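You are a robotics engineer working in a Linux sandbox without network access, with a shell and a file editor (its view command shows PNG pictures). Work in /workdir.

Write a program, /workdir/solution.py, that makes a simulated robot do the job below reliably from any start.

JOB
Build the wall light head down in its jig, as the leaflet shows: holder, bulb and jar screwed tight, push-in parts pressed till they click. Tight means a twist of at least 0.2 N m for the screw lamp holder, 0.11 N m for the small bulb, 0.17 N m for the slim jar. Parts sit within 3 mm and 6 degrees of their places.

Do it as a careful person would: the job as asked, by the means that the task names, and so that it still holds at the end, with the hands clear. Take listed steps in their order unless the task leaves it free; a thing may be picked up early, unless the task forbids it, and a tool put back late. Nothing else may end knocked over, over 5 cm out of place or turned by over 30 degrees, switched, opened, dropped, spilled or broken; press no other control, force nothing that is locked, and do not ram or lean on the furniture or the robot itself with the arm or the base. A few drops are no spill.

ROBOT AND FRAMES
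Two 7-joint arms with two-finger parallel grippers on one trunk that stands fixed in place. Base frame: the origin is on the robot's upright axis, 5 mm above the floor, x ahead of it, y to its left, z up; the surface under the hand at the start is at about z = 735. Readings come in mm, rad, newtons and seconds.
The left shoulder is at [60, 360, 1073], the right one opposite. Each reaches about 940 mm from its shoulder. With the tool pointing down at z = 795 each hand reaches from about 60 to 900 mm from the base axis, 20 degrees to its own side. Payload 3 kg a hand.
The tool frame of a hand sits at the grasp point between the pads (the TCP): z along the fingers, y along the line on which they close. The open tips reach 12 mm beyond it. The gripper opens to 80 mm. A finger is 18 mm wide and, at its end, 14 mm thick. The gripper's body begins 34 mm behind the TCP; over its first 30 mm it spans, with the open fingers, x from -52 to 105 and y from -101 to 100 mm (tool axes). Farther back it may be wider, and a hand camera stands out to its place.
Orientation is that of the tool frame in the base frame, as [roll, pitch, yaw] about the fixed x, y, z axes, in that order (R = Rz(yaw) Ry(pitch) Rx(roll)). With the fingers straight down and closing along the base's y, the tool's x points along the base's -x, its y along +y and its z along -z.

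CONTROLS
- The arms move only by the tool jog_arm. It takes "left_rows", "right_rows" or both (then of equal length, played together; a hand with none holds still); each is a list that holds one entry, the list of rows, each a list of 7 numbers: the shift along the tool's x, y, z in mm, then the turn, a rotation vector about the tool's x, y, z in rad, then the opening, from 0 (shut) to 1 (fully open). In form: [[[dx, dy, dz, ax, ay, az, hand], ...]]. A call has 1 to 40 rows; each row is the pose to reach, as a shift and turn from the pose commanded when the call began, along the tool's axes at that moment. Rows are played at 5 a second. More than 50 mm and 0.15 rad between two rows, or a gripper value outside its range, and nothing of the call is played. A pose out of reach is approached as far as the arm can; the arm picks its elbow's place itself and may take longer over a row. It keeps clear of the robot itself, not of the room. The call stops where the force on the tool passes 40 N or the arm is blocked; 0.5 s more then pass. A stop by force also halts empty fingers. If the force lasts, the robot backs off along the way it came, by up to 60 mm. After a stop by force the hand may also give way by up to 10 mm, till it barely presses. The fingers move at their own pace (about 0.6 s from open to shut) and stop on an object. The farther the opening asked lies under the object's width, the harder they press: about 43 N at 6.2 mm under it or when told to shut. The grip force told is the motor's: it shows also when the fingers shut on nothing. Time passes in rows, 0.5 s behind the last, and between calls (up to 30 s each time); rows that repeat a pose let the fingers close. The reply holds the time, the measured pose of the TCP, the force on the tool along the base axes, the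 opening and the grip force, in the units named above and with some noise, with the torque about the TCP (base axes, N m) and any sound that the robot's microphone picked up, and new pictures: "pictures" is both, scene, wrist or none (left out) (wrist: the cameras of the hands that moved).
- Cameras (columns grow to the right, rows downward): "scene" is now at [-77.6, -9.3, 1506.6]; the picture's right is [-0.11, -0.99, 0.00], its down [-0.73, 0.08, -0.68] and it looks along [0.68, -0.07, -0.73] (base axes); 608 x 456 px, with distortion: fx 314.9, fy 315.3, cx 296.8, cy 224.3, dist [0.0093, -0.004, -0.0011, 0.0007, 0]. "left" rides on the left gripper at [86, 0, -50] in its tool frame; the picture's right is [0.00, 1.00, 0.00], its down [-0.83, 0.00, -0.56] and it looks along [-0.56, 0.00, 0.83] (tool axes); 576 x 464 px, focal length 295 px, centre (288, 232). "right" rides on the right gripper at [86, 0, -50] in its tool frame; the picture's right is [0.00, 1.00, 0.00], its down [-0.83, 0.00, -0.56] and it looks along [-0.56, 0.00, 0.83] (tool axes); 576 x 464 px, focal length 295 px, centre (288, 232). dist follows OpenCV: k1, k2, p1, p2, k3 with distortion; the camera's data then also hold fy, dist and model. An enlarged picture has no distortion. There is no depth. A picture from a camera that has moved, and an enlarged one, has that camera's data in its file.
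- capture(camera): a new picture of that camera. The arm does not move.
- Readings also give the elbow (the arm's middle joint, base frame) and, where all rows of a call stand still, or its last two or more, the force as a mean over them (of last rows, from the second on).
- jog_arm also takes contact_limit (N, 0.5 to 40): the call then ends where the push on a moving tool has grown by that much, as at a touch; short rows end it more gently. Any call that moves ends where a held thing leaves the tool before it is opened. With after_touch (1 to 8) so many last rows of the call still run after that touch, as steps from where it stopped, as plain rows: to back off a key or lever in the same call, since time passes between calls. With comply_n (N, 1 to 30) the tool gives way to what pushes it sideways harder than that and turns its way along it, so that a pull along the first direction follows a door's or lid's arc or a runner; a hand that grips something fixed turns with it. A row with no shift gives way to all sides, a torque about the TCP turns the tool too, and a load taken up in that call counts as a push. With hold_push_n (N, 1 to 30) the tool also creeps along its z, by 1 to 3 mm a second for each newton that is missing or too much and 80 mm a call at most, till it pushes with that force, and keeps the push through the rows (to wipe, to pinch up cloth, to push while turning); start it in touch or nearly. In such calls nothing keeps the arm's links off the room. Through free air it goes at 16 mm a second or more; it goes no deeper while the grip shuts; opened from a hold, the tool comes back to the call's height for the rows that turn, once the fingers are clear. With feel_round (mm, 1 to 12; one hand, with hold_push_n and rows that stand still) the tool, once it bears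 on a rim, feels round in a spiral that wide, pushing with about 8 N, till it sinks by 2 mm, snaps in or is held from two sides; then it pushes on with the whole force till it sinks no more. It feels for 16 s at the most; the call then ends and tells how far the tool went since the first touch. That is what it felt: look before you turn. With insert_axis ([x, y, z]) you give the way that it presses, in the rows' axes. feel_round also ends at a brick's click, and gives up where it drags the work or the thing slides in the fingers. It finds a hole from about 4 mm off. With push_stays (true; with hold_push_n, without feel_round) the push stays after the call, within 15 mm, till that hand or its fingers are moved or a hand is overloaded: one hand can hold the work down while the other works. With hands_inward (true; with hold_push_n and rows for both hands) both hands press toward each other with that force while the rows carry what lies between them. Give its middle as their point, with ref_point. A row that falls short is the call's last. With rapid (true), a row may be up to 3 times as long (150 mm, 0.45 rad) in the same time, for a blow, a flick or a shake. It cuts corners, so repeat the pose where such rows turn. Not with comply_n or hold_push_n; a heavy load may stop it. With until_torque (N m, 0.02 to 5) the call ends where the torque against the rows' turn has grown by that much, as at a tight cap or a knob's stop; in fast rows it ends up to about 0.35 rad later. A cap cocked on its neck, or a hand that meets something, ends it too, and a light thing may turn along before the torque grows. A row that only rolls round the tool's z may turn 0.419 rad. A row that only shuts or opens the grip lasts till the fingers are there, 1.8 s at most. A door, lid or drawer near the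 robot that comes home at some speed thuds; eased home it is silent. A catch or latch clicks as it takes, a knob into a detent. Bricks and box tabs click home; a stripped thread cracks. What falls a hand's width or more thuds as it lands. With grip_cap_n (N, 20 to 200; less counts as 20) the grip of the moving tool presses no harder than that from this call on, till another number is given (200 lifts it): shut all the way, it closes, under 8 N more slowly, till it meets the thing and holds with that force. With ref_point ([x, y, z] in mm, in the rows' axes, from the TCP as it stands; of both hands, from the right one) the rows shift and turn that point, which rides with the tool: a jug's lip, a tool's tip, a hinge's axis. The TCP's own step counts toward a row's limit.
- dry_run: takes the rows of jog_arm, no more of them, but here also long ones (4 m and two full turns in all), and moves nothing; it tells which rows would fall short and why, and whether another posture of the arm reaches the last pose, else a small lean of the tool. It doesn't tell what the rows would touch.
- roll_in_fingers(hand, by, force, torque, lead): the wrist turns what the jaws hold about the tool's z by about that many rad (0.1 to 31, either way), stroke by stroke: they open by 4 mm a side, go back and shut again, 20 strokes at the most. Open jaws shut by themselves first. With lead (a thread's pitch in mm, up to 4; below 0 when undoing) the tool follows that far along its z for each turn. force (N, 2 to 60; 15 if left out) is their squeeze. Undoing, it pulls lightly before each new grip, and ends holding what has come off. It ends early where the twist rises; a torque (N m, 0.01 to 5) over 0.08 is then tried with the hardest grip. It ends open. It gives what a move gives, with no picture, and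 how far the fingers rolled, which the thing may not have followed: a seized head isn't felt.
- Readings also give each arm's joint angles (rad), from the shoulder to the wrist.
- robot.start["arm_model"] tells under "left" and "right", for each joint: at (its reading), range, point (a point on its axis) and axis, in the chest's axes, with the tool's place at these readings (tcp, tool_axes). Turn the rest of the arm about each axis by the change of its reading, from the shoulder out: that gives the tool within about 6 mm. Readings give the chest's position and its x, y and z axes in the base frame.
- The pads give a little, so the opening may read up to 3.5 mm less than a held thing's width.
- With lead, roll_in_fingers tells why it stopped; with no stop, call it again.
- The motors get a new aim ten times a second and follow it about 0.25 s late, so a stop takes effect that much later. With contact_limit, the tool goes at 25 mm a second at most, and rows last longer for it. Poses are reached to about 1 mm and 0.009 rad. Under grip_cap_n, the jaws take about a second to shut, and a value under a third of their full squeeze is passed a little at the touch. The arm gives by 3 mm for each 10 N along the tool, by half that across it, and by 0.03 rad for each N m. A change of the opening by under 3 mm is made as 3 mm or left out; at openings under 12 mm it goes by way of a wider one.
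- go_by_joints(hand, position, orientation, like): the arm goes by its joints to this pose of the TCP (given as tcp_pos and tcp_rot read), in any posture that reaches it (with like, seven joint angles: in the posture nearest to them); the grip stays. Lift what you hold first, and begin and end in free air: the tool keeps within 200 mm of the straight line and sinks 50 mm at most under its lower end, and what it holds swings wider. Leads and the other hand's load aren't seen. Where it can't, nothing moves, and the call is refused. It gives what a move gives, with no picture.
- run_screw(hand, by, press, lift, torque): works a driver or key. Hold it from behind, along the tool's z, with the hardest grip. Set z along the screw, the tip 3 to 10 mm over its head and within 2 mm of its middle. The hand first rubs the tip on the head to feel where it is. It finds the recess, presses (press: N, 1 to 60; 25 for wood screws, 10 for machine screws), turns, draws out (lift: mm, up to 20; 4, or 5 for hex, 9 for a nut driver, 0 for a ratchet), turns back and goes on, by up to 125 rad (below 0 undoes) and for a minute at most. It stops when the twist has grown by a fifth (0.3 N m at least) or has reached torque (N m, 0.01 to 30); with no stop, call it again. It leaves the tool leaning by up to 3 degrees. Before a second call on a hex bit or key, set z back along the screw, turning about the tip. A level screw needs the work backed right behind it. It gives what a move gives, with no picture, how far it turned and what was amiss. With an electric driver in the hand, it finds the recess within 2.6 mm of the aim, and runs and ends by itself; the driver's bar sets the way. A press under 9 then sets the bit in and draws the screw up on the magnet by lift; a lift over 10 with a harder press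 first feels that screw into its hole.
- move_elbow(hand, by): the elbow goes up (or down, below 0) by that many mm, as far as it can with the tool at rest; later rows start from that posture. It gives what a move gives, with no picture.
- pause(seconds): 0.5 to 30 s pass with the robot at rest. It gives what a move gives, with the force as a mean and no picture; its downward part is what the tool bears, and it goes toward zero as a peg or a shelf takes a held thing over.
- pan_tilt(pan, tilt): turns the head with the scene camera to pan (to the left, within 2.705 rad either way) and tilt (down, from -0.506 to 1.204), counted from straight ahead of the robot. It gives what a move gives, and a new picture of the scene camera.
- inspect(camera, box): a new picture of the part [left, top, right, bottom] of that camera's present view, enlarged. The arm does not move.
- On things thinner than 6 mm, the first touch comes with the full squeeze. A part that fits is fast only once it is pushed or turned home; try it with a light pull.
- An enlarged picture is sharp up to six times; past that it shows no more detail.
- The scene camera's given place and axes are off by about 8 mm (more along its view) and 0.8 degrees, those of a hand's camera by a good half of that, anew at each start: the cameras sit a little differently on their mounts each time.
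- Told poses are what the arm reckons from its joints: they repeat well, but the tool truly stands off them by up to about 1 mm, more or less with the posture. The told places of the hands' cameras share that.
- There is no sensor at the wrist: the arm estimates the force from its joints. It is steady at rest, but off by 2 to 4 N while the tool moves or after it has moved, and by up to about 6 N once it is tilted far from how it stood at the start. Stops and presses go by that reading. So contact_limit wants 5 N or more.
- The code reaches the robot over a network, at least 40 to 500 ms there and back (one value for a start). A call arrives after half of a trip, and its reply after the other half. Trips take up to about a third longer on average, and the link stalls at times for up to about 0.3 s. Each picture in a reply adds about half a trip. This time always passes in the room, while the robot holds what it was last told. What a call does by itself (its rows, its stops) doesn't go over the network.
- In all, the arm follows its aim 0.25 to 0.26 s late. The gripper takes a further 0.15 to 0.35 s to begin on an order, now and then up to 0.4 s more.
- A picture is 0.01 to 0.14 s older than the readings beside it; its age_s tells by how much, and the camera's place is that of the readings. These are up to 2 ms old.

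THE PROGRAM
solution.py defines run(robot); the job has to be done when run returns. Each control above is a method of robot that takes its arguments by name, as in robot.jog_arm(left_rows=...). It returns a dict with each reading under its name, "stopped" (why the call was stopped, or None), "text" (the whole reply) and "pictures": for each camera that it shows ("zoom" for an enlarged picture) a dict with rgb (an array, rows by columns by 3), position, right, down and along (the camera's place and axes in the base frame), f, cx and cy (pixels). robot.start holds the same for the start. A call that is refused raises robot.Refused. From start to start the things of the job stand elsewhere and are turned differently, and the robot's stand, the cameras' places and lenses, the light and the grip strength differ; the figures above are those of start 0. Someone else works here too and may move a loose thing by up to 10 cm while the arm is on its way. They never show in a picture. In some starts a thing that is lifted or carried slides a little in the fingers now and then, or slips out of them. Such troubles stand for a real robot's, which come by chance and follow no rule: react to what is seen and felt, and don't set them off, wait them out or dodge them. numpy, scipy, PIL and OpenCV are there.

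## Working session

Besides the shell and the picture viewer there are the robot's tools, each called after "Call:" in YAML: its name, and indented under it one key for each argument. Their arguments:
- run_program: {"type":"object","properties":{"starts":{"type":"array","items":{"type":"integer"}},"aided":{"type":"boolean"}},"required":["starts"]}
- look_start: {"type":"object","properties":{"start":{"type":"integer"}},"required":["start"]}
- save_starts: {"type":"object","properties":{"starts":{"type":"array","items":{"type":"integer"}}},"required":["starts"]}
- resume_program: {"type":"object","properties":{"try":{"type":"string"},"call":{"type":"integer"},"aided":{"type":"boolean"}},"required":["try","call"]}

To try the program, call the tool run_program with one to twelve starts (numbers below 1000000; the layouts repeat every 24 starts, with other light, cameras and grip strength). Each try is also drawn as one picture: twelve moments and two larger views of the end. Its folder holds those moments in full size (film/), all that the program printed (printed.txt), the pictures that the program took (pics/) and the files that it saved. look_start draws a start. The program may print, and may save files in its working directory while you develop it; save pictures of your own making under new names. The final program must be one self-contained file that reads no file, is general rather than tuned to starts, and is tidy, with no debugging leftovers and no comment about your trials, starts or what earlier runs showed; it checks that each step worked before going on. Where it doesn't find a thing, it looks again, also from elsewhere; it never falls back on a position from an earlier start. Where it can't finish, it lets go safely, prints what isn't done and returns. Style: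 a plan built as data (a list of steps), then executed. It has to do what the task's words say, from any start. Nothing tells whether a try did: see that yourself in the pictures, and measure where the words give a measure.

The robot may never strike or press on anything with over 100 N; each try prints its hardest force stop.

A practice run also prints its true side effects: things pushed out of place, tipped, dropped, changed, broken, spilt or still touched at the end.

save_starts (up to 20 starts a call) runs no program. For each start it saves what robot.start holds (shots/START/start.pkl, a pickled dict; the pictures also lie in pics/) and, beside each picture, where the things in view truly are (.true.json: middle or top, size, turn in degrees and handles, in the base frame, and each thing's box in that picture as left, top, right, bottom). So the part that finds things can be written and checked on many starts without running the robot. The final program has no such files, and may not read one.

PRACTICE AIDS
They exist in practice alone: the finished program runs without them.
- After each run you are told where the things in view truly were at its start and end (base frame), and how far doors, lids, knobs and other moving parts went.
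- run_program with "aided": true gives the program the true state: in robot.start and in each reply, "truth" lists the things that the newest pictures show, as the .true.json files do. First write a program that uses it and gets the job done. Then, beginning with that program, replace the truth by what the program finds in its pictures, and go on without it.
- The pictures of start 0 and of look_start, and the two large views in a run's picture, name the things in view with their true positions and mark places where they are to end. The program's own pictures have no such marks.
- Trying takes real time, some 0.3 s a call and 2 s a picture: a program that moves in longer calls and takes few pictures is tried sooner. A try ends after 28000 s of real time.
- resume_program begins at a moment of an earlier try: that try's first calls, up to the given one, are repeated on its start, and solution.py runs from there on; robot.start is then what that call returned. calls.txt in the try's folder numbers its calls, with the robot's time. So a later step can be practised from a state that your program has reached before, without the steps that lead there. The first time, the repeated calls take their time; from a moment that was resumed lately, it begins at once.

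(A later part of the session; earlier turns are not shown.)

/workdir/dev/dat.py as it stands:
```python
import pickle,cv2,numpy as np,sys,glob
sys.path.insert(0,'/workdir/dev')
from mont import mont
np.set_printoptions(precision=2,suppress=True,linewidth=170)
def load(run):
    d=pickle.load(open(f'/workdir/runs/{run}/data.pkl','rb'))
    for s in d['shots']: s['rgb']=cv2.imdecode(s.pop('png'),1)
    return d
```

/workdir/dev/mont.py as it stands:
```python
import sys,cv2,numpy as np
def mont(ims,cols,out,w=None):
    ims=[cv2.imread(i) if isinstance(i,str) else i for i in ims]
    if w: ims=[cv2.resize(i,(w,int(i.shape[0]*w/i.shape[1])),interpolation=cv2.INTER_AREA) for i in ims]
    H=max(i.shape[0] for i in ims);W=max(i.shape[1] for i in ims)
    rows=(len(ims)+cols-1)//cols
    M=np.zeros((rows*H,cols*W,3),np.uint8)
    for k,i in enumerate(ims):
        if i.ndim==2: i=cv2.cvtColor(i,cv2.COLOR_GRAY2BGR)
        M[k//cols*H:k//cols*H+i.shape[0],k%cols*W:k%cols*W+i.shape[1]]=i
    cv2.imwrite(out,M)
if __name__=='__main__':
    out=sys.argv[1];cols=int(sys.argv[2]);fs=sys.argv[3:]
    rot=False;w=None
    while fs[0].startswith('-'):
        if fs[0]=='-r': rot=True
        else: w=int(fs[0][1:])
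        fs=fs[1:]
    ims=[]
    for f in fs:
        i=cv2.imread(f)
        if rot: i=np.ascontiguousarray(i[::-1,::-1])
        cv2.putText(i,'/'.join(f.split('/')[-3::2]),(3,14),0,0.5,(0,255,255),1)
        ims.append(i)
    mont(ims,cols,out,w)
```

```bash
cd /workdir && cat src/90_build.py; cat mk.sh
```

```text
# ---------------------------------------------------------------- building

OTHER_POSTURE = leeway(0.7, 0.002)
IN_HAND = leeway(4, 0.12)
SEEN, CLEARLY_SEEN = 0.4, 0.55
NUDGES = [UPRIGHT] + [pose(1.2 * outward(bearing, 0)) for bearing in ALL_ROUND[::4]]
TWISTS = [turn(angle * DEG * Z) for angle in sorted(range(-40, 50, 5), key=abs) if angle]


def ball_round(thing):
    return thing.middle, thing.shape.radius + 12


def twins(part):
    """The poses in which a part looks much as it does in its present one."""
    turns = [PI * X] if abs(part.place[2, 2]) < 0.5 else []
    if not part.shape.round and part.name != "hood":
        turns += [share * SYMMETRY.get(part.name, 2 * PI) * Z for share in (0.25, 0.5, 0.75)]
    return [part.place @ turn_about(part.shape.middle, vector) for vector in turns]


class Builder:
    """Carries out the steps of the plan."""

    def __init__(self, robot):
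        self.rig, self.bench = Rig(robot), Bench()
        self.hands = Hands(self.rig, self.bench)
        self.origin = None  # where the part in hand was taken from

    def home(self, step):
        """Where the part of a step is to end: on its host, and turned as the jig is unless the host sets that."""
        host, = self.bench.named(step.host)
        home = host.place @ shift(*step.at)
        return home @ turn(heading(inv(home) @ self.bench.jig.place) * Z) if step.host == "hood" else home

    def aim(self, step, part):
        """The pose at home that is nearest to how the part is turned now."""
        home = self.home(step)
        spin = heading(inv(home) @ part.place)
        return home @ turn((spin if part.shape.round else spin - wrap(spin, SYMMETRY.get(part.name, 2 * PI))) * Z)

    def planner(self, step, part):
        return Planner(self.hands, part, self.home(step), step)

    def measure(self, part, views, guesses=(), play=LOOSE, stack=()):
        """Fits a part, and the stack if given, to close-ups; returns the share of its outline found.

        The result holds for the hand that took the last view, in the posture that it had then.
        """
        others, scores = [thing for thing in self.bench.things if thing is not part], []
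        free = {view.slack: SLACK if view.slack is views[-1].slack else OTHER_POSTURE for view in views}
        if part.name == "hood":  # its small square foot shows too little of how it is turned
            play = np.append(play[:5], 0.001)
        for place in [part.place, *guesses]:
            guess = part.at(place)
            share, = fit(views, [guess], {**free, guess: play}, others, (5, 3.5, 2.5, 1.7, 1.2, 0.8))
            scores.append(((share + orange_found(views, guess)) * (1 if scores else 1.03), guess.place))
            for slack in free:
                slack.place = pose()
        part.place, free[part] = max(scores, key=lambda entry: entry[0])[1], play
        for first, thing in enumerate(stack):
            if thing.name == "jig":
                free[tuple(stack)] = leeway(1.5, 0.01, 0.7, 0.001)
            elif thing.name in ("hood", "pipe"):
                free[tuple(stack[first:])] = leeway(0.6, 0.01, 0.1, 0.003)
        return fit(views, [part, *stack], free, others, (2.5, 1.7, 1.2, 0.8, 0.6))[0]

    def study(self, part):
        """Looks at a loose part closely from three sides; tells whether it is there."""
        arm = self.hands.nearer(part.middle)
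        self.hands.park(arm.other)
        arm.opening = WIDEST
        for board in self.bench.named("left board") if part.name == "hood" else ():
            part.place = part.place @ turn(heading(inv(part.place) @ board.place) * Z)
        share = self.measure(part, self.hands.close_ups(arm, part, 3), twins(part))
        if part.shape.round:
            part.place = part.place @ turn(np.arctan2(part.place[2, 1], part.place[2, 0]) * Z)
        return share > SEEN

    def loose(self, name):
        return [thing for thing in self.bench.named(name) if thing not in self.bench.stack]

    def look_round(self, part):
        """Looks for a part round the place where it was last."""
        self.bench.things.remove(part)
        arm, clues = self.hands.nearer(part.middle), []
        arm.opening = WIDEST
        for bearing in (0, 1.2, -1.2):
            eye = np.array([*part.middle[:2], self.bench.height + 330]) - 120 * outward(bearing, 0)
            clues += self.hands.overview(arm, eye, bearing, 0.2)
        if clues:
            self.bench.find(part.name, clues, part.middle, (160, 160), least=0.3)

    def locate(self, step):
        """A loose part for a step, freshly measured."""
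        surveys = 0
        for _ in range(6):
            if not self.loose(step.part) and surveys < 2:
                surveys += 1
                self.hands.survey()
                self.bench.things = [thing for thing in self.bench.things
                                     if thing in self.bench.stack or thing.name in FIXTURES]
                self.bench.take_stock(ATTITUDES)
            parts = self.loose(step.part)
            if len(parts) > 1:
                parts.sort(key=lambda part: self.planner(step, part).best_pick().cost)
            if parts and self.study(parts[0]):
                return parts[0]
            if parts:
                self.look_round(parts[0])
        raise Stuck(f"the {step.part} was not found")

    def take(self, arm, part, grasp, opening, skew=UPRIGHT, views=()):
        """Closes a hand on a part, after a last look at it."""
        arm.opening = min(max(opening + 10, 45), WIDEST)
        ready = part.place @ grasp.tool @ skew @ shift(z=-READY)
        self.hands.travel(arm, ready)
        play = leeway(2, 0.05) if views else leeway(1.5, 0.03, 0.4, 0.01)
        if self.measure(part, [*views, *arm.close_ups(ball_round(part))], play=play) < 0.8 * SEEN:
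            raise Trouble(f"the {part.name} is no longer where it was")
        arm.opening, goal = opening, part.place @ grasp.tool @ skew
        arm.creep(goal @ shift(z=-24), goal[:3, 2])
        if arm.probe(goal) < 4:
            if self.rig.state["stopped"]:
                arm.line(arm.aim @ shift(z=-2))
            arm.grip(grasp.width - SQUEEZES.get(part.name, grasp.width))
            if -5 < arm.width - grasp.width + SQUEEZES.get(part.name, 0) < 2.5:
                part.place = goal @ inv(grasp.tool)
                arm.held, arm.held_width = part, grasp.width
                return
            arm.grip(opening)
        arm.line(ready, 12)
        raise Trouble(f"the fingers did not close on the {part.name} as they should")

    def pick_up(self, way, part):
        arm, self.origin = way.arm, part.place
        self.take(arm, part, *way.detail)
        arm.line(shift(z=READY) @ arm.aim if part.place[2, 2] > 0.98 else arm.aim @ shift(z=-READY), 9)

    def let_go(self, arm, spare, back):
        """Opens the fingers a little and draws the hand back by the given shift."""
        arm.held = None
        arm.grip(max(arm.held_width + spare, arm.width))
        arm.play(divide(arm.aim, pose(back) @ arm.aim, 12))

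    def measure_held(self, arm, views, stack=()):
        """Finds how a part sits in a hand, where it may have turned or slid."""
        part, expected = arm.held, arm.held.place
        if self.measure(part, views, [], IN_HAND, stack) > CLEARLY_SEEN:
            return
        middle = apply(arm.pose, 6 * Z)
        guesses = [change @ expected for axis in arm.pose[:3, :3].T for size in (-2, -1, 1, 2)
                   for change in (turn_about(middle, 0.25 * size * axis), pose(5 * size * axis))]
        if self.measure(part, views, guesses, IN_HAND, stack) < 0.8 * SEEN:
            part.place = expected
            raise (Trouble if arm.read("finger_force") > 0.5 else Dropped)(f"the {part.name} does not show in the hand")

    def pass_on(self, way):
        """Gives a part to the other hand, which takes it as the step needs."""
        giver, taker, part = way.arm, way.arm.other, way.arm.held
        self.hands.travel(giver, way.tool)
        taker.opening = WIDEST
        views = self.hands.close_ups(taker, part, 1, giver.close_ups(ball_round(part)))
        planned = giver.hold
        self.measure_held(giver, views)
        if np.less(gap(planned, giver.hold), (2.2, 0.06)).all():
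            self.take(taker, part, way.detail, way.detail.width + 12, views=views)
            self.let_go(giver, 8, -60 * giver.aim[:3, 2])

    def lay_down(self, way):
        self.hands.travel(way.arm, shift(z=25) @ way.tool)
        way.arm.probe(shift(z=-1) @ way.tool, force=6)
        self.let_go(way.arm, 10, -50 * way.tool[:3, 2])

    def balls(self, part):
        foot = max(part.shape.high[:2] - part.shape.low[:2]) / 2
        return (apply(part.place, part.shape.middle * (1, 1, 0.3)), foot + 18), (part.middle, part.shape.radius + 50)

    def line_up(self, step, arm, offset):
        """Brings the held part to an offset from its home, as both cameras show it."""
        part = arm.held
        for _ in range(4):
            self.measure_held(arm, [*arm.other.close_ups(*self.balls(part)), *arm.close_ups(*self.balls(part))], self.bench.stack)
            goal = self.aim(step, part) @ shift(*offset)
            if np.less(gap(part.place, goal), (2.5, 0.04)).all():
                return
            arm.line(goal @ arm.hold, 8)

    def lower(self, step, arm, early):
        """Lowers the held part gently; where it catches, tries again close by. Tells whether it went in."""
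        aim, height = self.aim(step, arm.held), step.entry
        for nudge in NUDGES + TWISTS * (step.part == "hood"):
            goal = aim @ nudge @ arm.hold
            arm.creep(shift(z=height + 0.5) @ goal, -Z)
            for force in (7, 9, 9, 9, 9):
                arm.probe(shift(z=early - 0.7 if early else -3) @ goal, force)
                note("probed", self.offset(step, arm.held))
                before, height = height, self.offset(step, arm.held)[2, 3]
                if height < max(step.bite, early + 2):
                    return True
                if force > 7 and height > before - 0.7:
                    break
        return False

    def insert(self, way, step):
        """Lines the held part up over its home, lowers it, and fastens it if the grasp allows that."""
        arm, part, early = way.arm, way.arm.held, way.detail
        self.hands.travel(arm, way.tool @ inv(arm.hold) @ shift(*step.via[0]) @ shift(z=10) @ arm.hold)
        foot = part.shape.points[part.shape.points[:, 2] < 12]
        arm.other.opening = WIDEST
        self.hands.watch(arm.other, apply(part.place, np.vstack([foot, foot - 14 * Z])), [arm.eye],
                         arm.body(way.tool) + arm.body(shift(z=60) @ arm.pose))
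        if part.name in SQUEEZES:
            arm.grip(arm.held_width - 2)
        self.line_up(step, arm, step.via[0])
        above = arm.aim
        for offset in step.via[1:]:
            arm.probe(self.aim(step, part) @ shift(*offset) @ arm.hold)
            self.line_up(step, arm, offset)
        if not self.lower(step, arm, early):
            arm.line(above, 8)
            raise Trouble(f"the {part.name} caught on its way in")
        self.bench.stack.append(part)
        arm.held = None
        if step.torque and arm.pose[2, 2] < -0.995:
            self.screw(step, arm)
        elif step.bite and not step.torque and not early:
            self.press(step, arm)
        self.let_go(arm, 4, -50 * arm.aim[:3, 2])

    def offset(self, step, part):
        return inv(self.aim(step, part)) @ part.place

    def press(self, step, arm):
        """Presses ever harder till the part clicks."""
        for force in (15, 24, 33):
            if not self.rig.fastened:
                arm.probe(shift(z=-force - step.bite) @ arm.aim, force, 2)

    def roll(self, arm, **options):
        reply = self.rig.call("roll_in_fingers", hand=arm.name, **options)
        arm.opening = arm.width
        return reply.get("fingers rolled", 0)

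    def screw(self, step, arm):
        """Turns a part till it is tight, with a twist well over the least one.

        A part that is tight too soon has jammed on its thread, and is undone and started afresh.
        """
        self.hands.park(arm.other)
        rolled = 0
        for _ in range(8):
            if self.rig.fastened:
                self.roll(arm, by=-6, force=40, torque=2 * step.torque, lead=-step.lead)
                arm.grip(0)
                arm.probe(shift(z=-step.entry) @ arm.aim)
                self.rig.fastened, rolled = False, 0
            rolled += self.roll(arm, by=30, force=20, torque=1.35 * step.torque, lead=step.lead)
            if self.rig.fastened and rolled > 2.5:
                return
        self.rig.fastened = False

    def screw_home(self, way, step, part):
        self.take(way.arm, part, way.detail, way.detail.width + 8)
        way.arm.held = None
        self.screw(step, way.arm)
        self.let_go(way.arm, 4, 50 * Z)

    def press_home(self, way, step):
        arm = way.arm
        arm.grip(way.detail.width)
        self.hands.travel(arm, shift(z=12) @ way.tool)
        arm.probe(shift(z=-step.entry) @ way.tool)
        self.press(step, arm)
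        arm.play(divide(arm.aim, shift(z=30) @ way.tool, 12))

    def is_home(self, step, part):
        """Looks from two sides whether a part in the stack sits where it should."""
        part.place, views = self.aim(step, part), []
        for arm in sorted(self.rig.arms, key=lambda arm: norm(arm.eye - part.middle)):
            arm.opening = WIDEST
            self.hands.watch(arm, apply(part.place, part.shape.points), [view.camera[:3, 3] for view in views])
            views += arm.close_ups(*self.balls(part))
        guesses = [part.place @ shift(z=z) for z in np.arange(6, step.entry + 6, 8)]
        share = self.measure(part, views, guesses, leeway(2, 0.05, 4, 0.03), self.bench.stack[:-1])
        note("verify", share, self.offset(step, part))
        if share < 0.8 * SEEN:
            self.bench.stack.remove(part)
            raise Trouble(f"the {part.name} does not show in its place")
        clicked = self.rig.fastened and not step.torque
        return np.less(gap(pose(), self.offset(step, part)), (3, 0.1) if clicked else (2.2, 0.07)).all()

    def attempt(self, act, way, *details):
        """Acts in a way, if there is one; a way that goes wrong is shunned afterwards."""
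        if np.isinf(way.cost):
            return False
        try:
            act(way, *details)
        except Trouble:
            way.arm.shunned.append(way.tool)
            raise
        return True

    def put_away(self, step, arm):
        """Lays a held part on a free spot, or else back where it came from."""
        way = self.planner(step, arm.held).put_down(arm, Grasp(arm.hold, arm.held_width, 0))
        return self.attempt(self.lay_down, cheapest([way, Way(200, arm, self.origin @ arm.hold, None)]))

    def advance(self, step, count):
        """Does the next thing that a step needs, after which the stack holds count things; tells when all is done."""
        arm = next((arm for arm in self.rig.arms if arm.held), None)
        if arm:
            planner, grasp = self.planner(step, arm.held), Grasp(arm.hold, arm.held_width, 0)
            acted = (self.attempt(self.insert, planner.delivery(arm, grasp), step)
                     or self.attempt(self.pass_on, planner.hand_over(arm, grasp)) or self.put_away(step, arm))
        elif len(self.bench.stack) < count:
            part = self.locate(step)
            acted = self.attempt(self.pick_up, self.planner(step, part).best_pick(), part)
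        else:
            part = self.bench.stack[-1]
            if self.is_home(step, part) and (self.rig.fastened or not step.bite):
                return True
            planner = self.planner(step, part)
            if step.torque:
                straight = [grasp for grasp in GRASPS[part.name] if grasp.tool[2, 2] < -0.999]
                acted = self.attempt(self.screw_home, planner.finishing(straight), step, part)
            else:
                acted = self.attempt(self.press_home, planner.finishing(PRESSES[part.name]), step)
        if not acted:
            raise Trouble(f"no hand can get at the {step.part}")
        return False

    def carry_out(self, step):
        count, troubles = len(self.bench.stack) + 1, []
        self.rig.fastened = False
        for arm in self.rig.arms:
            arm.shunned = []
        for _ in range(20):
            try:
                if self.advance(step, count):
                    return
            except Trouble as trouble:
                troubles.append(trouble)
                for arm in self.rig.arms:
                    if arm.held and isinstance(trouble, Dropped):
                        part, arm.held = arm.held, None
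                        self.look_round(part)
                if len(troubles) > 6 or isinstance(trouble, Stuck):
                    raise
        raise Stuck(f"the {step.part} does not go home")

    def look_about(self):
        self.hands.find_jig()
        self.hands.survey()
        self.bench.map_out()


def run(robot):
    builder, steps = Builder(robot), list(PLAN)
    try:
        builder.look_about()
        while steps:
            builder.carry_out(steps[0])
            del steps[0]
        print("The wall light is built.")
    except Trouble as trouble:
        print(f"Stopped, as {trouble}. Not done: {', '.join(step.part for step in steps)}.")
    for arm in builder.rig.arms:
        try:
            if arm.held:
                builder.put_away(steps[0], arm)
            builder.hands.park(arm)
        except Trouble as trouble:
            print(f"The {arm.name} hand is not clear, as {trouble}.")
#!/bin/bash
# mk.sh [LAST] [try step]  -> dev solution.py ; mk.sh final -> clean
cd /workdir
cat src/*.py > solution.py
[ "$1" = final ] && exit
echo "SAVE = True; SKIP = ${SKIP:-0}; LAST = ${1:-99}; RESUME = $([ -n "$2" ] && echo "('$2', $3)" || echo None)" >> solution.py
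cat dev/hook.py >> solution.py
[ -n "$2" ] && python3 -c "import pickle;print('call',pickle.load(open('runs/$2/state$3.pkl','rb'))['calls'])"
python3 -c "import solution" && python3 -m pyflakes solution.py 2>/dev/null
true
```

```bash
cd /workdir && cat dev/hook.py; echo ------; cat dev/lab.py; echo -----; cat dev/p1.py; echo ----; cat tr lg tx
```

```text
# ================================================================ DEV HOOK
import pickle as _pk, time as _tm, re as _re, traceback as _tb, os as _os
np.set_printoptions(precision=2, suppress=True, linewidth=200)
_D = dict(depth=0, calls=0, t=0, n=0, f=None, step=-1, truth=[], builder=None)
def _s(a):
    if isinstance(a, np.ndarray) and a.shape == (4, 4): return '<' + ' '.join(f'{v:.1f}' for v in a[:3, 3]) + '|' + ' '.join(f'{v:.1f}' for v in [*(swing(Z * np.sign(a[2, 2] + 1e-9), a[:3, 2])[:2] / DEG), heading(a) / DEG]) + '>'
    if isinstance(a, np.ndarray): return str(a.round(1)) if a.size < 8 else '.'
    if isinstance(a, (Arm, Thing)): return a.name
    if isinstance(a, Step): return a.part
    if isinstance(a, Grasp): return f'G(w{a.width} t{np.arctan2(a.tool[2, 0], -a.tool[2, 2]) / DEG:.0f} z{a.tool[2, 3]:.0f})'
    if isinstance(a, (float, np.floating)): return f'{a:.2f}'
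    if isinstance(a, (tuple, list)): return '(' + ' '.join(map(_s, a)) + ')' if len(a) < 6 else f'[{len(a)}]'
    if isinstance(a, (View, Clues)): return 'v'
    return str(a)[:300]
def note(*a):
    if _D['f'] is None: _D['f'] = open('log.txt', 'a')
    print(f"{_D['calls']:4d} " + ' ' * _D['depth'] + ' '.join(map(_s, a)), file=_D['f'], flush=True)
def _trace(cls, *names, quiet=False):
    for name in names:
        def make(f, name):
            def g(self, *a, **k):
                if not quiet: note(name, *a)
                _D['depth'] += 1
                try: r = f(self, *a, **k)
                except Trouble as t:
                    if not getattr(t, 'told', 0): note('TROUBLE', name, t); t.told = 1
                    raise
                finally: _D['depth'] -= 1
                if quiet: note(name, *(a if quiet == 2 else ()), '->', r)
                return r
            return g
        if hasattr(cls, name): setattr(cls, name, make(getattr(cls, name), name))
_trace(Builder, *[n for n, f in vars(Builder).items() if callable(f) and n not in 'home aim planner measure measure_held loose balls __init__ offset height attempt roll'.split()])
_ln = Arm.line
def _l(self, goal, step=20):
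    _ln(self, goal, step)
    if step == 10: note('  res', (self.pose - goal)[:3, 3], rotvec(self.pose @ inv(goal)) * 1000)
Arm.line = _l
_trace(Arm, 'nothing'); _trace(Planner, 'pick', 'hand_over', 'finishing', 'put_down', quiet=True); _trace(Hands, 'watch', quiet=True); _trace(Arm, 'probe', quiet=True)
_wm = Arm.would_meet
def _w(self, poses):
    r = _wm(self, poses); _D['calls'] += 1
    if r: note('WOULD MEET', self.name, poses[-1])
    return r
Arm.would_meet = _w
_lk = likeliest
def likeliest(clues, shape, *a):
    r = _lk(clues, shape, *a); note('find', [n for n in SHAPES if SHAPES[n] is shape][0], *r); return r
_call = Rig.call
_STD = None
def _c(self, control, **k):
    _D['calls'] += 1
    try: r = _call(self, control, **k)
    except Dropped: note('# DROP', control, self.state['stopped'], self.left.width, self.right.width); raise
    _D['t'] = r.get('t', _D['t'])
    extra = {a: b for a, b in r.items() if a not in self.robot.start and 'allow a turn' not in a and 'stopped in' not in a and 'so far' not in a and a not in ('stopped', 'text', 'truth', 'pictures')}
    if 'truth' in r: _D['truth'] = r['truth']
    hand = k.get('hand') or ('left' if 'left_rows' in k else 'right')
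    opts = {a: b for a, b in k.items() if 'rows' not in a and a != 'insert_axis'}
    if control == 'move_elbow': note('ELBOW', hand, np.array(r[hand + '_elbow']), np.array(r[hand + '_joint angles']), r['stopped'])
    if control != 'inspect' and (opts and r['stopped'] or r['stopped'] or any('mean' not in a for a in extra)):
        note('#', control, hand, str(opts), ('touch' if 'changed by' in r['stopped'] else 'STOP ' + str(r['stopped'])[:160]) if r['stopped'] else '', str({a: b for a, b in extra.items() if 'mean' not in a} or ''), 'F', np.array(r[hand + '_ft_force']), 'w', r[hand + '_grip_width'])
    if control != 'inspect':
        with open('texts.txt', 'a') as f: print(_D['calls'], control, opts, r['text'].replace('\n', ' ; '), file=f)
    return r
Rig.call = _c
_grip = Arm.grip
def _g(self, o, *a, **k):
    _grip(self, o, *a, **k); note('grip', self.name, o, '->', self.width, float(self.read('finger_force')))
Arm.grip = _g
def _overlay(v, things, others):
    im = np.ascontiguousarray((255 * (v.rgb[..., ::-1] / 255) ** 0.7).astype('uint8'))
    for k, t in enumerate(things):
        p, n, _ = v.contour(t, [o for o in [*things, *others] if o is not t], 200)
        for q in v.project(apply(t.place, p)): cv2.circle(im, (int(q[0] * 16), int(q[1] * 16)), 12, (0, 255, 0) if k == 0 else (255, 0, 255), -1, cv2.LINE_AA, 4)
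    up = v.camera[2, :2]
    return np.ascontiguousarray(im[::-1, ::-1] if up[1] > 0 else im)
_LONG = {'hood': 'cone hood', 'disc': 'centring disc', 'spacer': 'spacer tube', 'lid': 'drilled lid', 'holder': 'screw lamp holder', 'sleeve': 'sealing sleeve', 'pipe': 'bracket pipe', 'connector': 'lever connector', 'cover': 'bracket cover', 'plate': 'wall plate', 'bulb': 'small bulb', 'jar': 'slim jar', 'collar': 'trim collar', 'jig': 'lamp jig'}
_measure = Builder.measure
def _m(self, part, views, *a, **k):
    before = part.place; _D['n'] += 1; _os.makedirs('m', exist_ok=True)
    if SAVE: _pk.dump(dict(part=self.bench.things.index(part), things=[(t.name, t.place) for t in self.bench.things], stack=[self.bench.things.index(t) for t in self.bench.stack],
        views=[dict(png=cv2.imencode('.jpg', v.rgb, [1, 96, cv2.IMWRITE_JPEG_SAMPLING_FACTOR, cv2.IMWRITE_JPEG_SAMPLING_FACTOR_444])[1], told=v.told, f=v.f, centre=v.centre, mount=v.mount.place, slack=id(v.slack), hands=[(h.name, h.place) for h in v.hands]) for v in views]), open(f"m/{_D['n']:03d}.pkl", 'wb'))
    r = _measure(self, part, views, *a, **k)
    tr = [t for t in _D['truth'] if t['name'] == _LONG.get(part.name)]
    tr = min(tr, key=lambda t: norm(t['centre'] - part.middle)) if tr else None
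    note(f"m{_D['n']:03d}", part.name, len(views), 'share', r, 'moved', part.middle - apply(before, part.shape.middle), f'{norm(swing(before[:3, 2], part.place[:3, 2])) / DEG:.1f}deg',
         *(['truth err', part.middle - tr['centre'], f"tilt {np.arccos(part.place[2, 2]) / DEG:.1f}/{tr['tilt']}"] if tr else []))
    if views: cv2.imwrite(f"m/{_D['n']:03d}.jpg", np.hstack([_overlay(v, [part] + [t for t in self.bench.stack if t is not part], self.bench.things) for v in views]))
    return r
Builder.measure = _m
def _save(b, tag):
    _pk.dump(dict(calls=_D['calls'], things=[(t.name, t.place) for t in b.bench.things], stack=[b.bench.things.index(t) for t in b.bench.stack], height=b.bench.height,
                  mounts=[a.mount.place for a in b.rig.arms], openings=[a.opening for a in b.rig.arms], start=_D['start']), open(f'state{tag}.pkl', 'wb'))
_carry = Builder.carry_out
def _co(self, step):
    i = [k for k, s in enumerate(PLAN) if s is step][0]
    if i < _D.get('first', 0) or i > LAST: return
    _save(self, i); note(f'===== step {i} {step.part} t={_D["t"]:.0f} cpu={_tm.process_time():.0f}'); _D['step'] = i
    if self.bench.named(step.host)[0] not in self.bench.stack: return
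    try: _carry(self, step)
    except Trouble as t:
        if not SKIP: raise
        note('SKIPPED', t); print('SKIPPED', step.part, t)
        for arm in self.rig.arms:
            if arm.held: self.hands.park(arm); self.bench.things.remove(arm.held); arm.held = None; arm.grip(80)
    _save(self, i + 1)
Builder.carry_out = _co
_look = Builder.look_about
def _la(self):
    _D['builder'] = self
    if not RESUME:
        _look(self); _pk.dump([(t.name, t.place) for t in self.bench.things], open('found.pkl', 'wb')); note('mounts', *[a.mount.place for a in self.rig.arms]); return
    d = _D['resume']; self.rig.state.update(_D['now'])
    self.bench.things = [Thing(n, LEAFLET_STAND if n == 'leaflet' else SHAPES[n], p) for n, p in d['things']]
    self.bench.stack = [self.bench.things[k] for k in d['stack']]; self.bench.height = d['height']
    for a, m, o in zip(self.rig.arms, d['mounts'], d['openings']): a.mount.place, a.opening, a.aim = m, o, a.pose
Builder.look_about = _la
class _Proxy:
    def __init__(s, r, start): s._r, s.start = r, start
    def __getattr__(s, n): return getattr(s._r, n)
_run = run
def run(robot):
    global RESUME
    _D['start'] = robot.start
    if robot.start['t'] > 5:
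        import glob; best = 9
        for f in glob.glob('/workdir/runs/*/state*.pkl'):
            try: n = _pk.load(open(f, 'rb'))['calls'] if f.split('/')[-2].endswith(_os.getcwd().split('_')[-1]) else 0; dt = abs(float(_re.search(rf'^{n} ([\d.]+)', open(_os.path.dirname(f) + '/calls.txt').read(), _re.M)[1]) - robot.start['t'])
            except Exception: continue
            if dt < best: best, RESUME = dt, (f.split('/')[-2], int(f.split('state')[-1][:-4]))
    if RESUME:
        d = _D['resume'] = _pk.load(open(f'/workdir/runs/{RESUME[0]}/state{RESUME[1]}.pkl', 'rb'))
        _D.update(first=RESUME[1], now=robot.start, start=d['start'], calls=d['calls']); robot = _Proxy(robot, d['start'])
    try: _run(robot)
    except Exception as e: note('CRASH'); print(_tb.format_exc(), file=_D['f'], flush=True); print('CRASH', repr(e)[:100])
    print('step', _D['step'], 't', round(_D['t']), 'cpu', round(_tm.process_time()))
------
import os
os.environ['OPENBLAS_NUM_THREADS']='1'
exec(open('/workdir/dev/dat.py').read())
import time
for f in sorted(glob.glob('/workdir/src/[0-9]*.py')): exec(compile(open(f).read(),f,'exec'))
def overlay(v,things,others=(),gamma=0.75,up=1,crop=None):
    im=(255*(v.rgb[...,::-1]/255)**gamma).astype('uint8')
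    if up!=1: im=cv2.resize(im,None,fx=up,fy=up,interpolation=cv2.INTER_CUBIC)
    im=np.ascontiguousarray(im); allp=[]
    for t in things:
        p,n,_=v.contour(t,[o for o in [*things,*others] if o is not t],2000)
        for q in v.project(apply(t.place,p)):
            q=(q+0.5)*up-0.5; allp.append(q); cv2.circle(im,(int(q[0]*16),int(q[1]*16)),10,(0,255,0),-1,cv2.LINE_AA,4)
    if crop and allp:
        a=np.array(allp); c=(a.min(0)+a.max(0))/2; h=(a.max(0)-a.min(0)).max()*0.6
        s=crop/(2*h); im=cv2.warpAffine(im,np.array([[s,0,crop/2-s*c[0]],[0,s,crop/2-s*c[1]]]),(crop,crop))
    im=np.ascontiguousarray(im[::-1,::-1]); cv2.putText(im,str(getattr(v,'i','')),(3,18),0,0.6,(0,255,255),2)
    return im
def slacks(views): return {v.slack:SLACK for v in views}
def edge_report(views,thing,others=(),reach=1.5,minn=12):
    """per circle / line: least-squares shift of the edge"""
    groups={}; sh=thing.shape
    for v in views:
        m=match(v,thing,others,reach,3000)
        if not m: continue
        miss,local=misses(m)
        push=np.column_stack([m.normals,-(m.normals*local[:,:2]).sum(1)/local[:,2]])*v.f/local[:,2:]
        own=push@(inv(v.camera)@thing.place)[:3,:3]; k=np.linalg.norm(own,axis=1); own/=k[:,None]; miss=miss/k
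        for p,g,e,c in zip(m.points,own,miss,m.clear):
            if c<0.4: continue
            key=None
            for x,y,r0,z0,r1,z1,_ in sh.cones:
                r=np.hypot(p[0]-x,p[1]-y); o=unit([p[0]-x,p[1]-y,0])
                if abs(r-r0)+abs(p[2]-z0)<1e-4: key=f'rim@{x:g},{y:g} r{r0:g} z{z0:g}'; row=[g@o,g[2],g[0]*(x!=0),g[1]*(x!=0)]; break
                if z1>p[2]>z0 and abs(r-r0-(r1-r0)*(p[2]-z0)/(z1-z0))<1e-4: key=f'side@{x:g},{y:g} r{r0:g} z{z0:g}'; row=[g@o,0,g[0]*(x!=0),g[1]*(x!=0)]
            if key is None:
                j=np.abs(sh.edges[:,:3]-p).sum(1).argmin(); t=sh.edges[j,3:6]
                if abs(t).max()<0.9999: key='mark'; row=[g@np.cross(t,Z),0,g[0],g[1]]
                else: key='line '+','.join('*' if abs(a)>0.5 else f'{b:g}' for a,b in zip(t,p)); row=[*(g*(1-abs(t))),0]
            groups.setdefault(key,[]).append((*row,-e))
    out=[]
    for k,g in sorted(groups.items()):
        g=np.array(g)
        if len(g)<minn: continue
        A,b=g[:,:4],g[:,4]; w=np.ones(len(b))
        for it in range(12):
            x=np.linalg.solve(A.T@(A*w[:,None])+0.01*w.sum()*np.eye(4),A.T@(w*b)); w=1/(1+((A@x-b)/0.15)**2)
        out.append(f"{k} n{len(g)}: {' '.join(f'{a:.2f}' for a in (x[:3] if k[0]=='l' else x if abs(x[2:]).sum() else x[:2]))} e{np.median(abs(A@x-b)):.2f}")
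    print(thing.name,' | '.join(out))
def true_place(t,shape,mid=None):
    R=turn(t['yaw']*DEG*Z); return pose(t['centre'],R)@pose(-np.array(shape.middle if mid is None else mid))
LONG={'hood':'cone hood','disc':'centring disc','spacer':'spacer tube','lid':'drilled lid','holder':'screw lamp holder','sleeve':'sealing sleeve','pipe':'bracket pipe','connector':'lever connector','cover':'bracket cover','plate':'wall plate','bulb':'small bulb','jar':'slim jar','collar':'trim collar','jig':'lamp jig'}
def rectify(v,place,o,ax,ay,rx,ry,scale,tick=10,gamma=0.6):
    xs=np.arange(rx[0],rx[1],1/scale); ys=np.arange(ry[1],ry[0],-1/scale)
    P=np.array(o,float)+xs[None,:,None]*np.array(ax)+ys[:,None,None]*np.array(ay)
    im=cv2.remap(v.rgb[...,::-1],v.project(apply(place,P)).astype('f4'),None,cv2.INTER_CUBIC)
    im=np.ascontiguousarray((255*(im/255)**gamma).astype('uint8'))
    for x in np.arange(np.ceil(rx[0]/tick)*tick,rx[1],tick):
        u=int(round((x-rx[0])*scale)); cv2.putText(im,f'{x:g}',(u-8,12),0,0.4,(0,255,255),1)
        for y in np.arange(np.ceil(ry[0]/tick)*tick,ry[1],tick):
            w=int(round((ry[1]-y)*scale)); cv2.circle(im,(u,w),1,(0,0,255),-1); cv2.putText(im,f'{y:g}',(0,w+4),0,0.4,(0,255,255),1)
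    return im
def survey_views(run):
    d=load(run); M={h:Offset() for h in('left','right')}; V=[]
    for i,s in enumerate(d['shots']):
        a=s['rgb']; s['rgb']=joined(joined(a[:464,:576],a[:464,576:],1),joined(a[464:,:576],a[464:,576:],1),0)
        T=s['told']; p=dict(rgb=s['rgb'],position=T[:3,3],right=T[:3,0],down=T[:3,1],along=T[:3,2],f=s['f'],cx=s['centre'][0]+.5,cy=s['centre'][1]+.5)
        v=View(p,M[s['hand']],Offset(),[t for h,w in s['widths'].items() for t in hand_at(s['tools'][h],w)]); v.tag=s['tag']; v.hand=s['hand']; v.i=i; V.append(v)
    return d,V,M
def meas(run,n):
    d=pickle.load(open(f'/workdir/runs/{run}/m/{n:03d}.pkl','rb')); V=[]; sl={}
    for i,s in enumerate(d['views']):
        T=s['told']; p=dict(rgb=cv2.imdecode(s['png'],1),position=T[:3,3],right=T[:3,0],down=T[:3,1],along=T[:3,2],f=s['f'],cx=s['centre'][0]+.5,cy=s['centre'][1]+.5)
        m=Offset(); m.place=s['mount']; v=View(p,m,sl.setdefault(s['slack'],Offset()),[Thing(a,FINGER if a=='finger' else PALM,b) for a,b in s['hands']]); v.i=i; V.append(v)
    b=Bench(); b.things=[Thing(a,LEAFLET_STAND if a=='leaflet' else SHAPES[a],p) for a,p in d['things']]; b.stack=[b.things[k] for k in d['stack']]; b.height=b.jig.place[2,3]
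    B=Builder.__new__(Builder); B.bench=b
    return B,b.things[d['part']],V
def crop(v,things,point,radius,size=400,gamma=0.55,others=()):
    c=v.project(point); r=radius*v.f/norm(point-v.camera[:3,3]); s=size/2/r
    up=unit(v.project(point+Z)-c); R=s*np.array([[-up[1],up[0]],[-up[0],-up[1]]]); A=np.column_stack([R,size/2-R@c])
    im=cv2.warpAffine((255*(v.rgb[...,::-1]/255)**gamma).astype('uint8'),A,(size,size),flags=cv2.INTER_CUBIC)
    for k,t in enumerate(things):
        p,n,_=v.contour(t,[o for o in [*things,*others] if o is not t],2000)
        for q in v.project(apply(t.place,p))@R.T+A[:,2]: cv2.circle(im,(int(q[0]*16),int(q[1]*16)),14,(0,255,0) if k==0 else (255,0,255),-1,cv2.LINE_AA,4)
    return im
import re
class Fake:
    class Refused(Exception): pass
    def __init__(s,n): s.start=pickle.load(open(f'/workdir/shots/{n%24}/start.pkl','rb'))
def rig_at(run,call):
    r=Rig(Fake(int(run.split('start')[1])))
    for l in open(f'/workdir/runs/{run}/texts.txt'):
        if int(l.split()[0])>call: break
        for k,v in re.findall(r'; ((?:left|right)_[a-z_ ]+): (\[[^]]*\]|[\d.]+)',l): r.state[k]=eval(v)
    for a in r.arms: a.opening=a.width
    return r
def last_m(run,name,k=-1,views=None):
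    return int([m for m in re.findall(r' m(\d+) '+name+r' (\d+)',open(f'/workdir/runs/{run}/log.txt').read()) if views in (None,int(m[1]))][k][0])
def planner_at(run,n,step):
    B,p,V=meas(run,n); B.rig=Rig(Fake(int(run.split('start')[1]))); B.hands=Hands(B.rig,B.bench)
    B.measure(p,V,twins(p))
    if p.shape.round: p.place=p.place@turn(np.arctan2(p.place[2,1],p.place[2,0])*Z)
    return B,p,V,B.planner(PLAN[step],p)
def gs(g): return f'w{g.width:g}t{np.arctan2(g.tool[2,0],-g.tool[2,2])/DEG:.0f}z{g.tool[2,3]:.0f}'
import json
def history(run,pt,lo,hi,radius,size=220,most=8):
    out=[]; pt=np.array(pt,float)
    for k in range(lo,hi+1):
        f=f'/workdir/runs/{run}/pics/{k:03d}_zoom.json'
        if not os.path.exists(f): continue
        j=json.load(open(f)); j['rgb']=np.zeros((464,576,3)); v=View(j,Offset(),Offset(),[])
        if v.inside(v.project(pt),10): out.append((k,f,v))
    ims=[]
    for i in sorted(set(np.linspace(0,len(out)-1,most).astype(int))):
        k,f,v=out[i]; v.rgb=cv2.imread(f[:-4]+'png')[...,::-1]; im=crop(v,[],pt,radius,size,0.8); cv2.putText(im,str(k),(3,18),0,0.6,(0,255,255),2); ims.append(im)
    return np.hstack(ims)
-----
exec(open('/workdir/dev/lab.py').read())
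class Rob:
    def __init__(s,n): s.start=pickle.load(open(f'/workdir/shots/{n}/start.pkl','rb'))
def world(r,run='010'):
    rig=Rig(Rob(r)); b=Bench()
    b.things=[Thing(n,LEAFLET_STAND if n=='leaflet' else SHAPES[n],p) for n,p in pickle.load(open(glob.glob(f'runs/*_start{r}/found.pkl')[-1],'rb'))]
    b.height=b.jig.place[2,3]; b.stack=[b.jig]; return rig,b
def tilt(g): return round(np.arctan2(g.tool[2,0],-g.tool[2,2])/DEG)
if __name__=='__main__':
  for r in map(int,sys.argv[1:]):
    rig,b=world(r); print('==',r,b.jig.place[:2,3].round(),round(heading(b.jig.place)/DEG)); t0=time.time()
    for st in PLAN:
        part=[t for t in b.named(st.part) if t not in b.stack][0]
        if part.shape.round: part.place=part.place@turn(np.arctan2(part.place[2,1],part.place[2,0])*Z)
        home=b.named(st.host)[0].place@shift(*st.at)
        P=Planner(Hands(rig,b),part,home,st); w=P.best_pick(); s=f'{st.part[:4]} '
        if w.arm is None or np.isinf(w.cost): s+='NONE!!!'
        else:
            g,op,sk=w.detail; room=P.room_for(w.tool,op,b.besides(part),-2); s+=f'{w.arm.name[0]} w{g.width} v{np.arccos(-w.tool[2,2])/DEG:.0f} c{w.cost:.0f}'+(f' skew{rotvec(sk).round(1)}' if sk is not UPRIGHT else '')+(f' room{room:.1f} sp{(op-g.width)/2:.0f}' if room<2 else '')
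            d=P.delivery(w.arm,g)
            if np.isinf(d.cost):
                h=P.hand_over(w.arm,g)
                if h.arm is None: q=P.put_down(w.arm,g); s+=f' PUT{q.cost:.0f}'
                else: s+=f' H{h.cost:.0f} t{tilt(h.detail)}'; d=P.delivery(w.arm.other,h.detail)
            if d.detail: s+=f' e{d.detail:.0f}'
        if 'PUT' in s or 'skew' in s or 'NONE' in s or 'room' in s: print(s,end=' | ')
        part.place=home; b.stack.append(part)
    print(int(time.time()-t0),'s')
----
#!/usr/bin/env python3
# tr runprefix : per start, per step: troubles and sounds
import sys,re,glob,collections
for f in sorted(glob.glob(f'/workdir/runs/{sys.argv[1]}*/log.txt'),key=lambda f:int(f.split('start')[1].split('/')[0])):
    steps=collections.OrderedDict(); cur='look'
    for l in open(f):
        m=re.search(r'===== step (\d+) (\w+)',l)
        if m: cur=m[1]+m[2][:4]
        ev=steps.setdefault(cur,[])
        m=re.search(r'TROUBLE (\w+) (.*)',l)
        if m and m[1]!='carry_out': ev.append(m[1]+':'+re.sub(r'the |stopped in row \d+ \(\w+ hand\): |; the commanded.*| \(the readings.*?\)|force on the tool passed its ','',m[2])[:70])
        m=re.search(r"'heard': '([^']*)",l)
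        if m and (len(sys.argv)>2 or m[1]!='snap'): ev.append(m[1].upper())
        elif re.search(r"STOP.*passed its limit at (\d+)",l): ev.append('F'+re.search(r"limit at (\d+)",l)[1])
        for w in ('lay_down','WOULD MEET','press_home','screw_home','CRASH','nudge_aside','stand_up'):
            if re.search(r'^ *\d+ +'+w,l): ev.append(w)
        if ' probed ' in l: ev.append('probe')
    out=[]
    for k,ev in steps.items():
        c=collections.Counter(ev)
        if c['probe']<=1: del c['probe']
        if c: out.append(k+' '+', '.join(a+(f' x{n}' if n>1 else '') for a,n in c.items()))
    print(f.split('/')[-2][4:],' | '.join(out))
#!/bin/bash
# lg run [from-step-regex] : compact log
awk -v s="===== step ${2:-0} " 'index($0,s){p=1} p' /workdir/runs/$1/log.txt | grep -vE "${3:- find |ELBOW|# move_elbow|so far.: .[0-9]+, the hardest at [0-9]+ N.. F| res |probe ->|contact_limit.: 7. +F|watch -> True|^ *[0-9]+ +(locate|study|carry_out|pick_up|take|line_up|let_go|is_home|advance) }" | sed -E 's/^ +//; s/  +/ /g' | cut -c1-${4:-200}
#!/bin/bash
# tx run call... : the telling part of replies
r=$1; shift; for n in "$@"; do grep -E "^$n " /workdir/runs/$r/texts.txt | sed -E 's/ ; left_tcp_pos.*head pan, tilt: \[[^]]*\]//' | cut -c1-900; done
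```

View /workdir/start0/pics/000_scene.png

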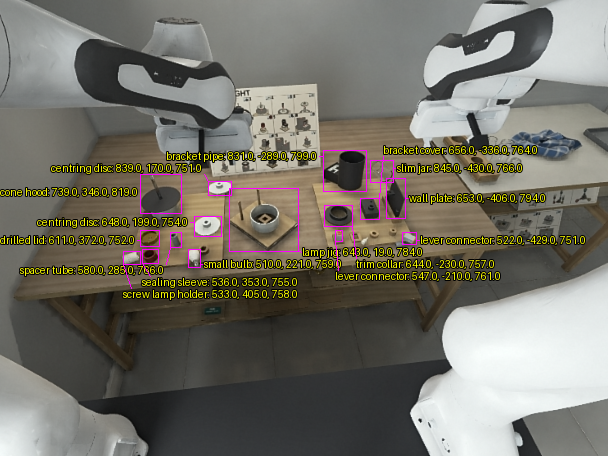

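```bash
cd /workdir && ls runs | tr '\n' ' '; echo; for r in 019_start35 $(ls runs | grep -E '^01[2-8]'); do echo "== $r"; awk '/===== step 6 /{p=1} /===== step 7 /{p=0} p' runs/$r/log.txt | grep -E "grip|probed|TROUBLE|verify|DROP" | sed -E 's/^ +//; s/  +/ /g' | cut -c1-90 | head -9 | tr '\n' ';'; echo; done
```

```text
002_start1 004_start0 005_start0 006_start0 007_start0 007_start1 007_start2 007_start3 008_start0 009_start1 009_start15 009_start23 010_start0 010_start1 010_start10 010_start11 010_start2 010_start3 010_start4 010_start5 010_start6 010_start7 010_start8 010_start9 011_start14 011_start15 012_start14 012_start15 013_start12 013_start13 013_start14 013_start15 014_start15 015_start14 015_start15 015_start16 015_start18 015_start19 015_start20 016_start18 017_start16 018_start16 019_start24 019_start26 019_start28 019_start30 019_start32 019_start34 019_start35 019_start38 019_start41 019_start45 019_start46 019_start47 
== 019_start35
515 grip left 30.50 -> 30.40 1.80;522 grip left 34 -> 34.60 0.10;526 TROUBLE line_up the sleeve does not show in the hand;774 TROUBLE locate the sleeve was not found;
== 012_start14

== 012_start15
363 TROUBLE take the arms are in each other's way;
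== 013_start12
352 grip left 0 -> 18.50 31.20;353 grip left 50.00 -> 49.60 0.00;354 TROUBLE take the fingers did not close on the sleeve as they should;367 grip left 0 -> 18.50 30.70;368 grip left 50.00 -> 49.60 0.00;369 TROUBLE take the fingers did not close on the sleeve as they should;383 grip left 0 -> 18.50 31.20;384 grip left 50.00 -> 49.60 0.10;385 TROUBLE take the fingers did not close on the sleeve as they should;
== 013_start13
413 grip left 0 -> 18.20 28.50;414 grip left 50.00 -> 50.10 0.00;415 TROUBLE take the fingers did not close on the sleeve as they should;427 grip left 0 -> 17.70 28.90;428 grip left 50.00 -> 49.90 0.10;429 TROUBLE take the fingers did not close on the sleeve as they should;441 grip left 0 -> 17.70 29.40;442 grip left 50.00 -> 49.90 0.00;443 TROUBLE take the fingers did not close on the sleeve as they should;
== 013_start14
367 grip left 0 -> 17.20 37.20;368 grip left 50.00 -> 50.00 0.10;369 TROUBLE take the fingers did not close on the sleeve as they should;380 grip left 0 -> 17.20 37.30;381 grip left 50.00 -> 50.00 0.10;382 TROUBLE take the fingers did not close on the sleeve as they should;396 grip left 0 -> 17.20 37.10;397 grip left 50.00 -> 50.40 0.00;398 TROUBLE take the fingers did not close on the sleeve as they should;
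== 013_start15
365 TROUBLE take the sleeve is no longer where it was;397 grip left 0 -> 18.50 27.00;398 grip left 50.00 -> 49.50 0.10;399 TROUBLE take the fingers did not close on the sleeve as they should;413 grip left 0 -> 18.80 26.80;414 grip left 50.00 -> 49.80 0.00;415 TROUBLE take the fingers did not close on the sleeve as they should;427 grip left 0 -> 19.00 26.50;428 grip left 50.00 -> 50.00 0.00;
== 014_start15
357 TROUBLE study jog_arm was refused: row 1 steps farther than a row can; nothing moved;367 TROUBLE take the sleeve is no longer where it was;399 grip left 34.00 -> 34.50 1.40;416 probed <-0.1 -0.1 1.3|0.4 0.1 0.0>;419 grip left 40 -> 39.80 0.20;426 verify 0.81 <-0.1 -0.0 -0.1|0.1 0.7 -0.0>;
== 015_start14
545 grip left 34.00 -> 33.60 0.50;563 probed <-0.0 -0.2 -2.6|-0.1 -0.0 0.0>;567 grip left 40 -> 39.60 0.20;576 verify 0.80 <0.3 0.1 0.0|-0.1 0.6 -0.0>;
== 015_start15
460 TROUBLE take the sleeve is no longer where it was;502 grip left 34.00 -> 34.50 0.10;525 probed <0.1 -0.4 -1.2|0.1 0.2 -0.0>;529 grip left 40 -> 39.50 0.10;538 verify 0.81 <-0.3 -0.4 0.1|0.2 0.5 -0.0>;
== 015_start16
441 grip left 34.00 -> 34.50 1.30;457 probed <-0.1 -0.6 -0.2|-0.1 -0.1 0.0>;461 grip left 40 -> 40.00 0.00;470 verify 0.81 <-0.1 -0.1 0.2|0.1 -0.3 0.0>;
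== 015_start18
444 grip left 34.00 -> 34.30 2.10;461 probed <0.2 0.3 -1.1|0.1 0.2 -0.0>;465 grip left 40 -> 39.80 0.00;474 verify 0.82 <0.5 0.1 0.1|-0.0 -0.2 -0.0>;
== 015_start19
509 grip left 34.00 -> 34.00 0.80;518 TROUBLE line_up the sleeve does not show in the hand;526 TROUBLE line_up the sleeve does not show in the hand;534 TROUBLE line_up the sleeve does not show in the hand;542 TROUBLE line_up the sleeve does not show in the hand;542 TROUBLE carry_out the sleeve does not show in the hand;545 grip left 80 -> 79.90 0.10;
== 015_start20
438 grip left 34.00 -> 34.30 0.60;454 probed <-0.3 -0.3 -2.4|0.1 -0.0 -0.0>;458 grip left 40 -> 39.80 0.00;467 verify 0.80 <0.0 -0.1 0.0|0.6 0.2 0.0>;
== 016_start18

== 017_start16

== 018_start16
```

```bash
cd /workdir && cat dev/dat.py | head -30; ls shots | tr '\n' ' '; ls shots/0/pics; python3 - <<'E'
import json,glob,collections
d=collections.defaultdict(lambda: collections.defaultdict(set))
for f in glob.glob('/workdir/shots/*/pics/*.true.json'):
    n=int(f.split('/')[3]); j=json.load(open(f))
    for t in (j if isinstance(j,list) else j['things']):
        d[t['name']][round(t.get('tilt',0)/5)*5].add(n)
for k,v in d.items(): print(k,{a:(sorted(b) if len(b)<9 else len(b)) for a,b in sorted(v.items())})
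E
```

```text
import pickle,cv2,numpy as np,sys,glob
sys.path.insert(0,'/workdir/dev')
from mont import mont
np.set_printoptions(precision=2,suppress=True,linewidth=170)
def load(run):
    d=pickle.load(open(f'/workdir/runs/{run}/data.pkl','rb'))
    for s in d['shots']: s['rgb']=cv2.imdecode(s.pop('png'),1)
    return d
0 1 10 11 12 13 14 15 16 17 18 19 2 20 21 22 23 3 4 5 6 7 8 9 000_left.json
000_left.png
000_left.true.json
000_right.json
000_right.png
000_right.true.json
000_scene.json
000_scene.png
000_scene.true.json
lamp jig {0: 24}
cone hood {0: 24}
centring disc {0: 24, 5: [14, 19], 10: 9}
spacer tube {0: 24}
drilled lid {0: 19, 15: [4, 7, 13, 21], 20: [5]}
sealing sleeve {0: 24}
bracket pipe {0: 17, 5: [0, 6, 17, 21], 10: [12, 20, 22]}
wall plate {0: 24}
screw lamp holder {0: [14, 15], 90: 19, 110: [1, 22], 115: [10]}
small bulb {70: [9], 75: [3, 22], 90: 19, 100: [19], 105: [20]}
slim jar {0: [14, 15, 17, 21, 23], 75: [12], 80: [0], 90: 14, 95: [3], 100: [1, 9]}
trim collar {0: 23, 10: [13]}
lever connector {0: [0, 11, 20], 65: [9], 70: [23], 75: [3, 8, 20], 80: [17], 90: 22, 100: [5], 105: [7], 110: [1, 16], 115: [17]}
bracket cover {0: 20, 10: [4, 6, 7, 21]}
```

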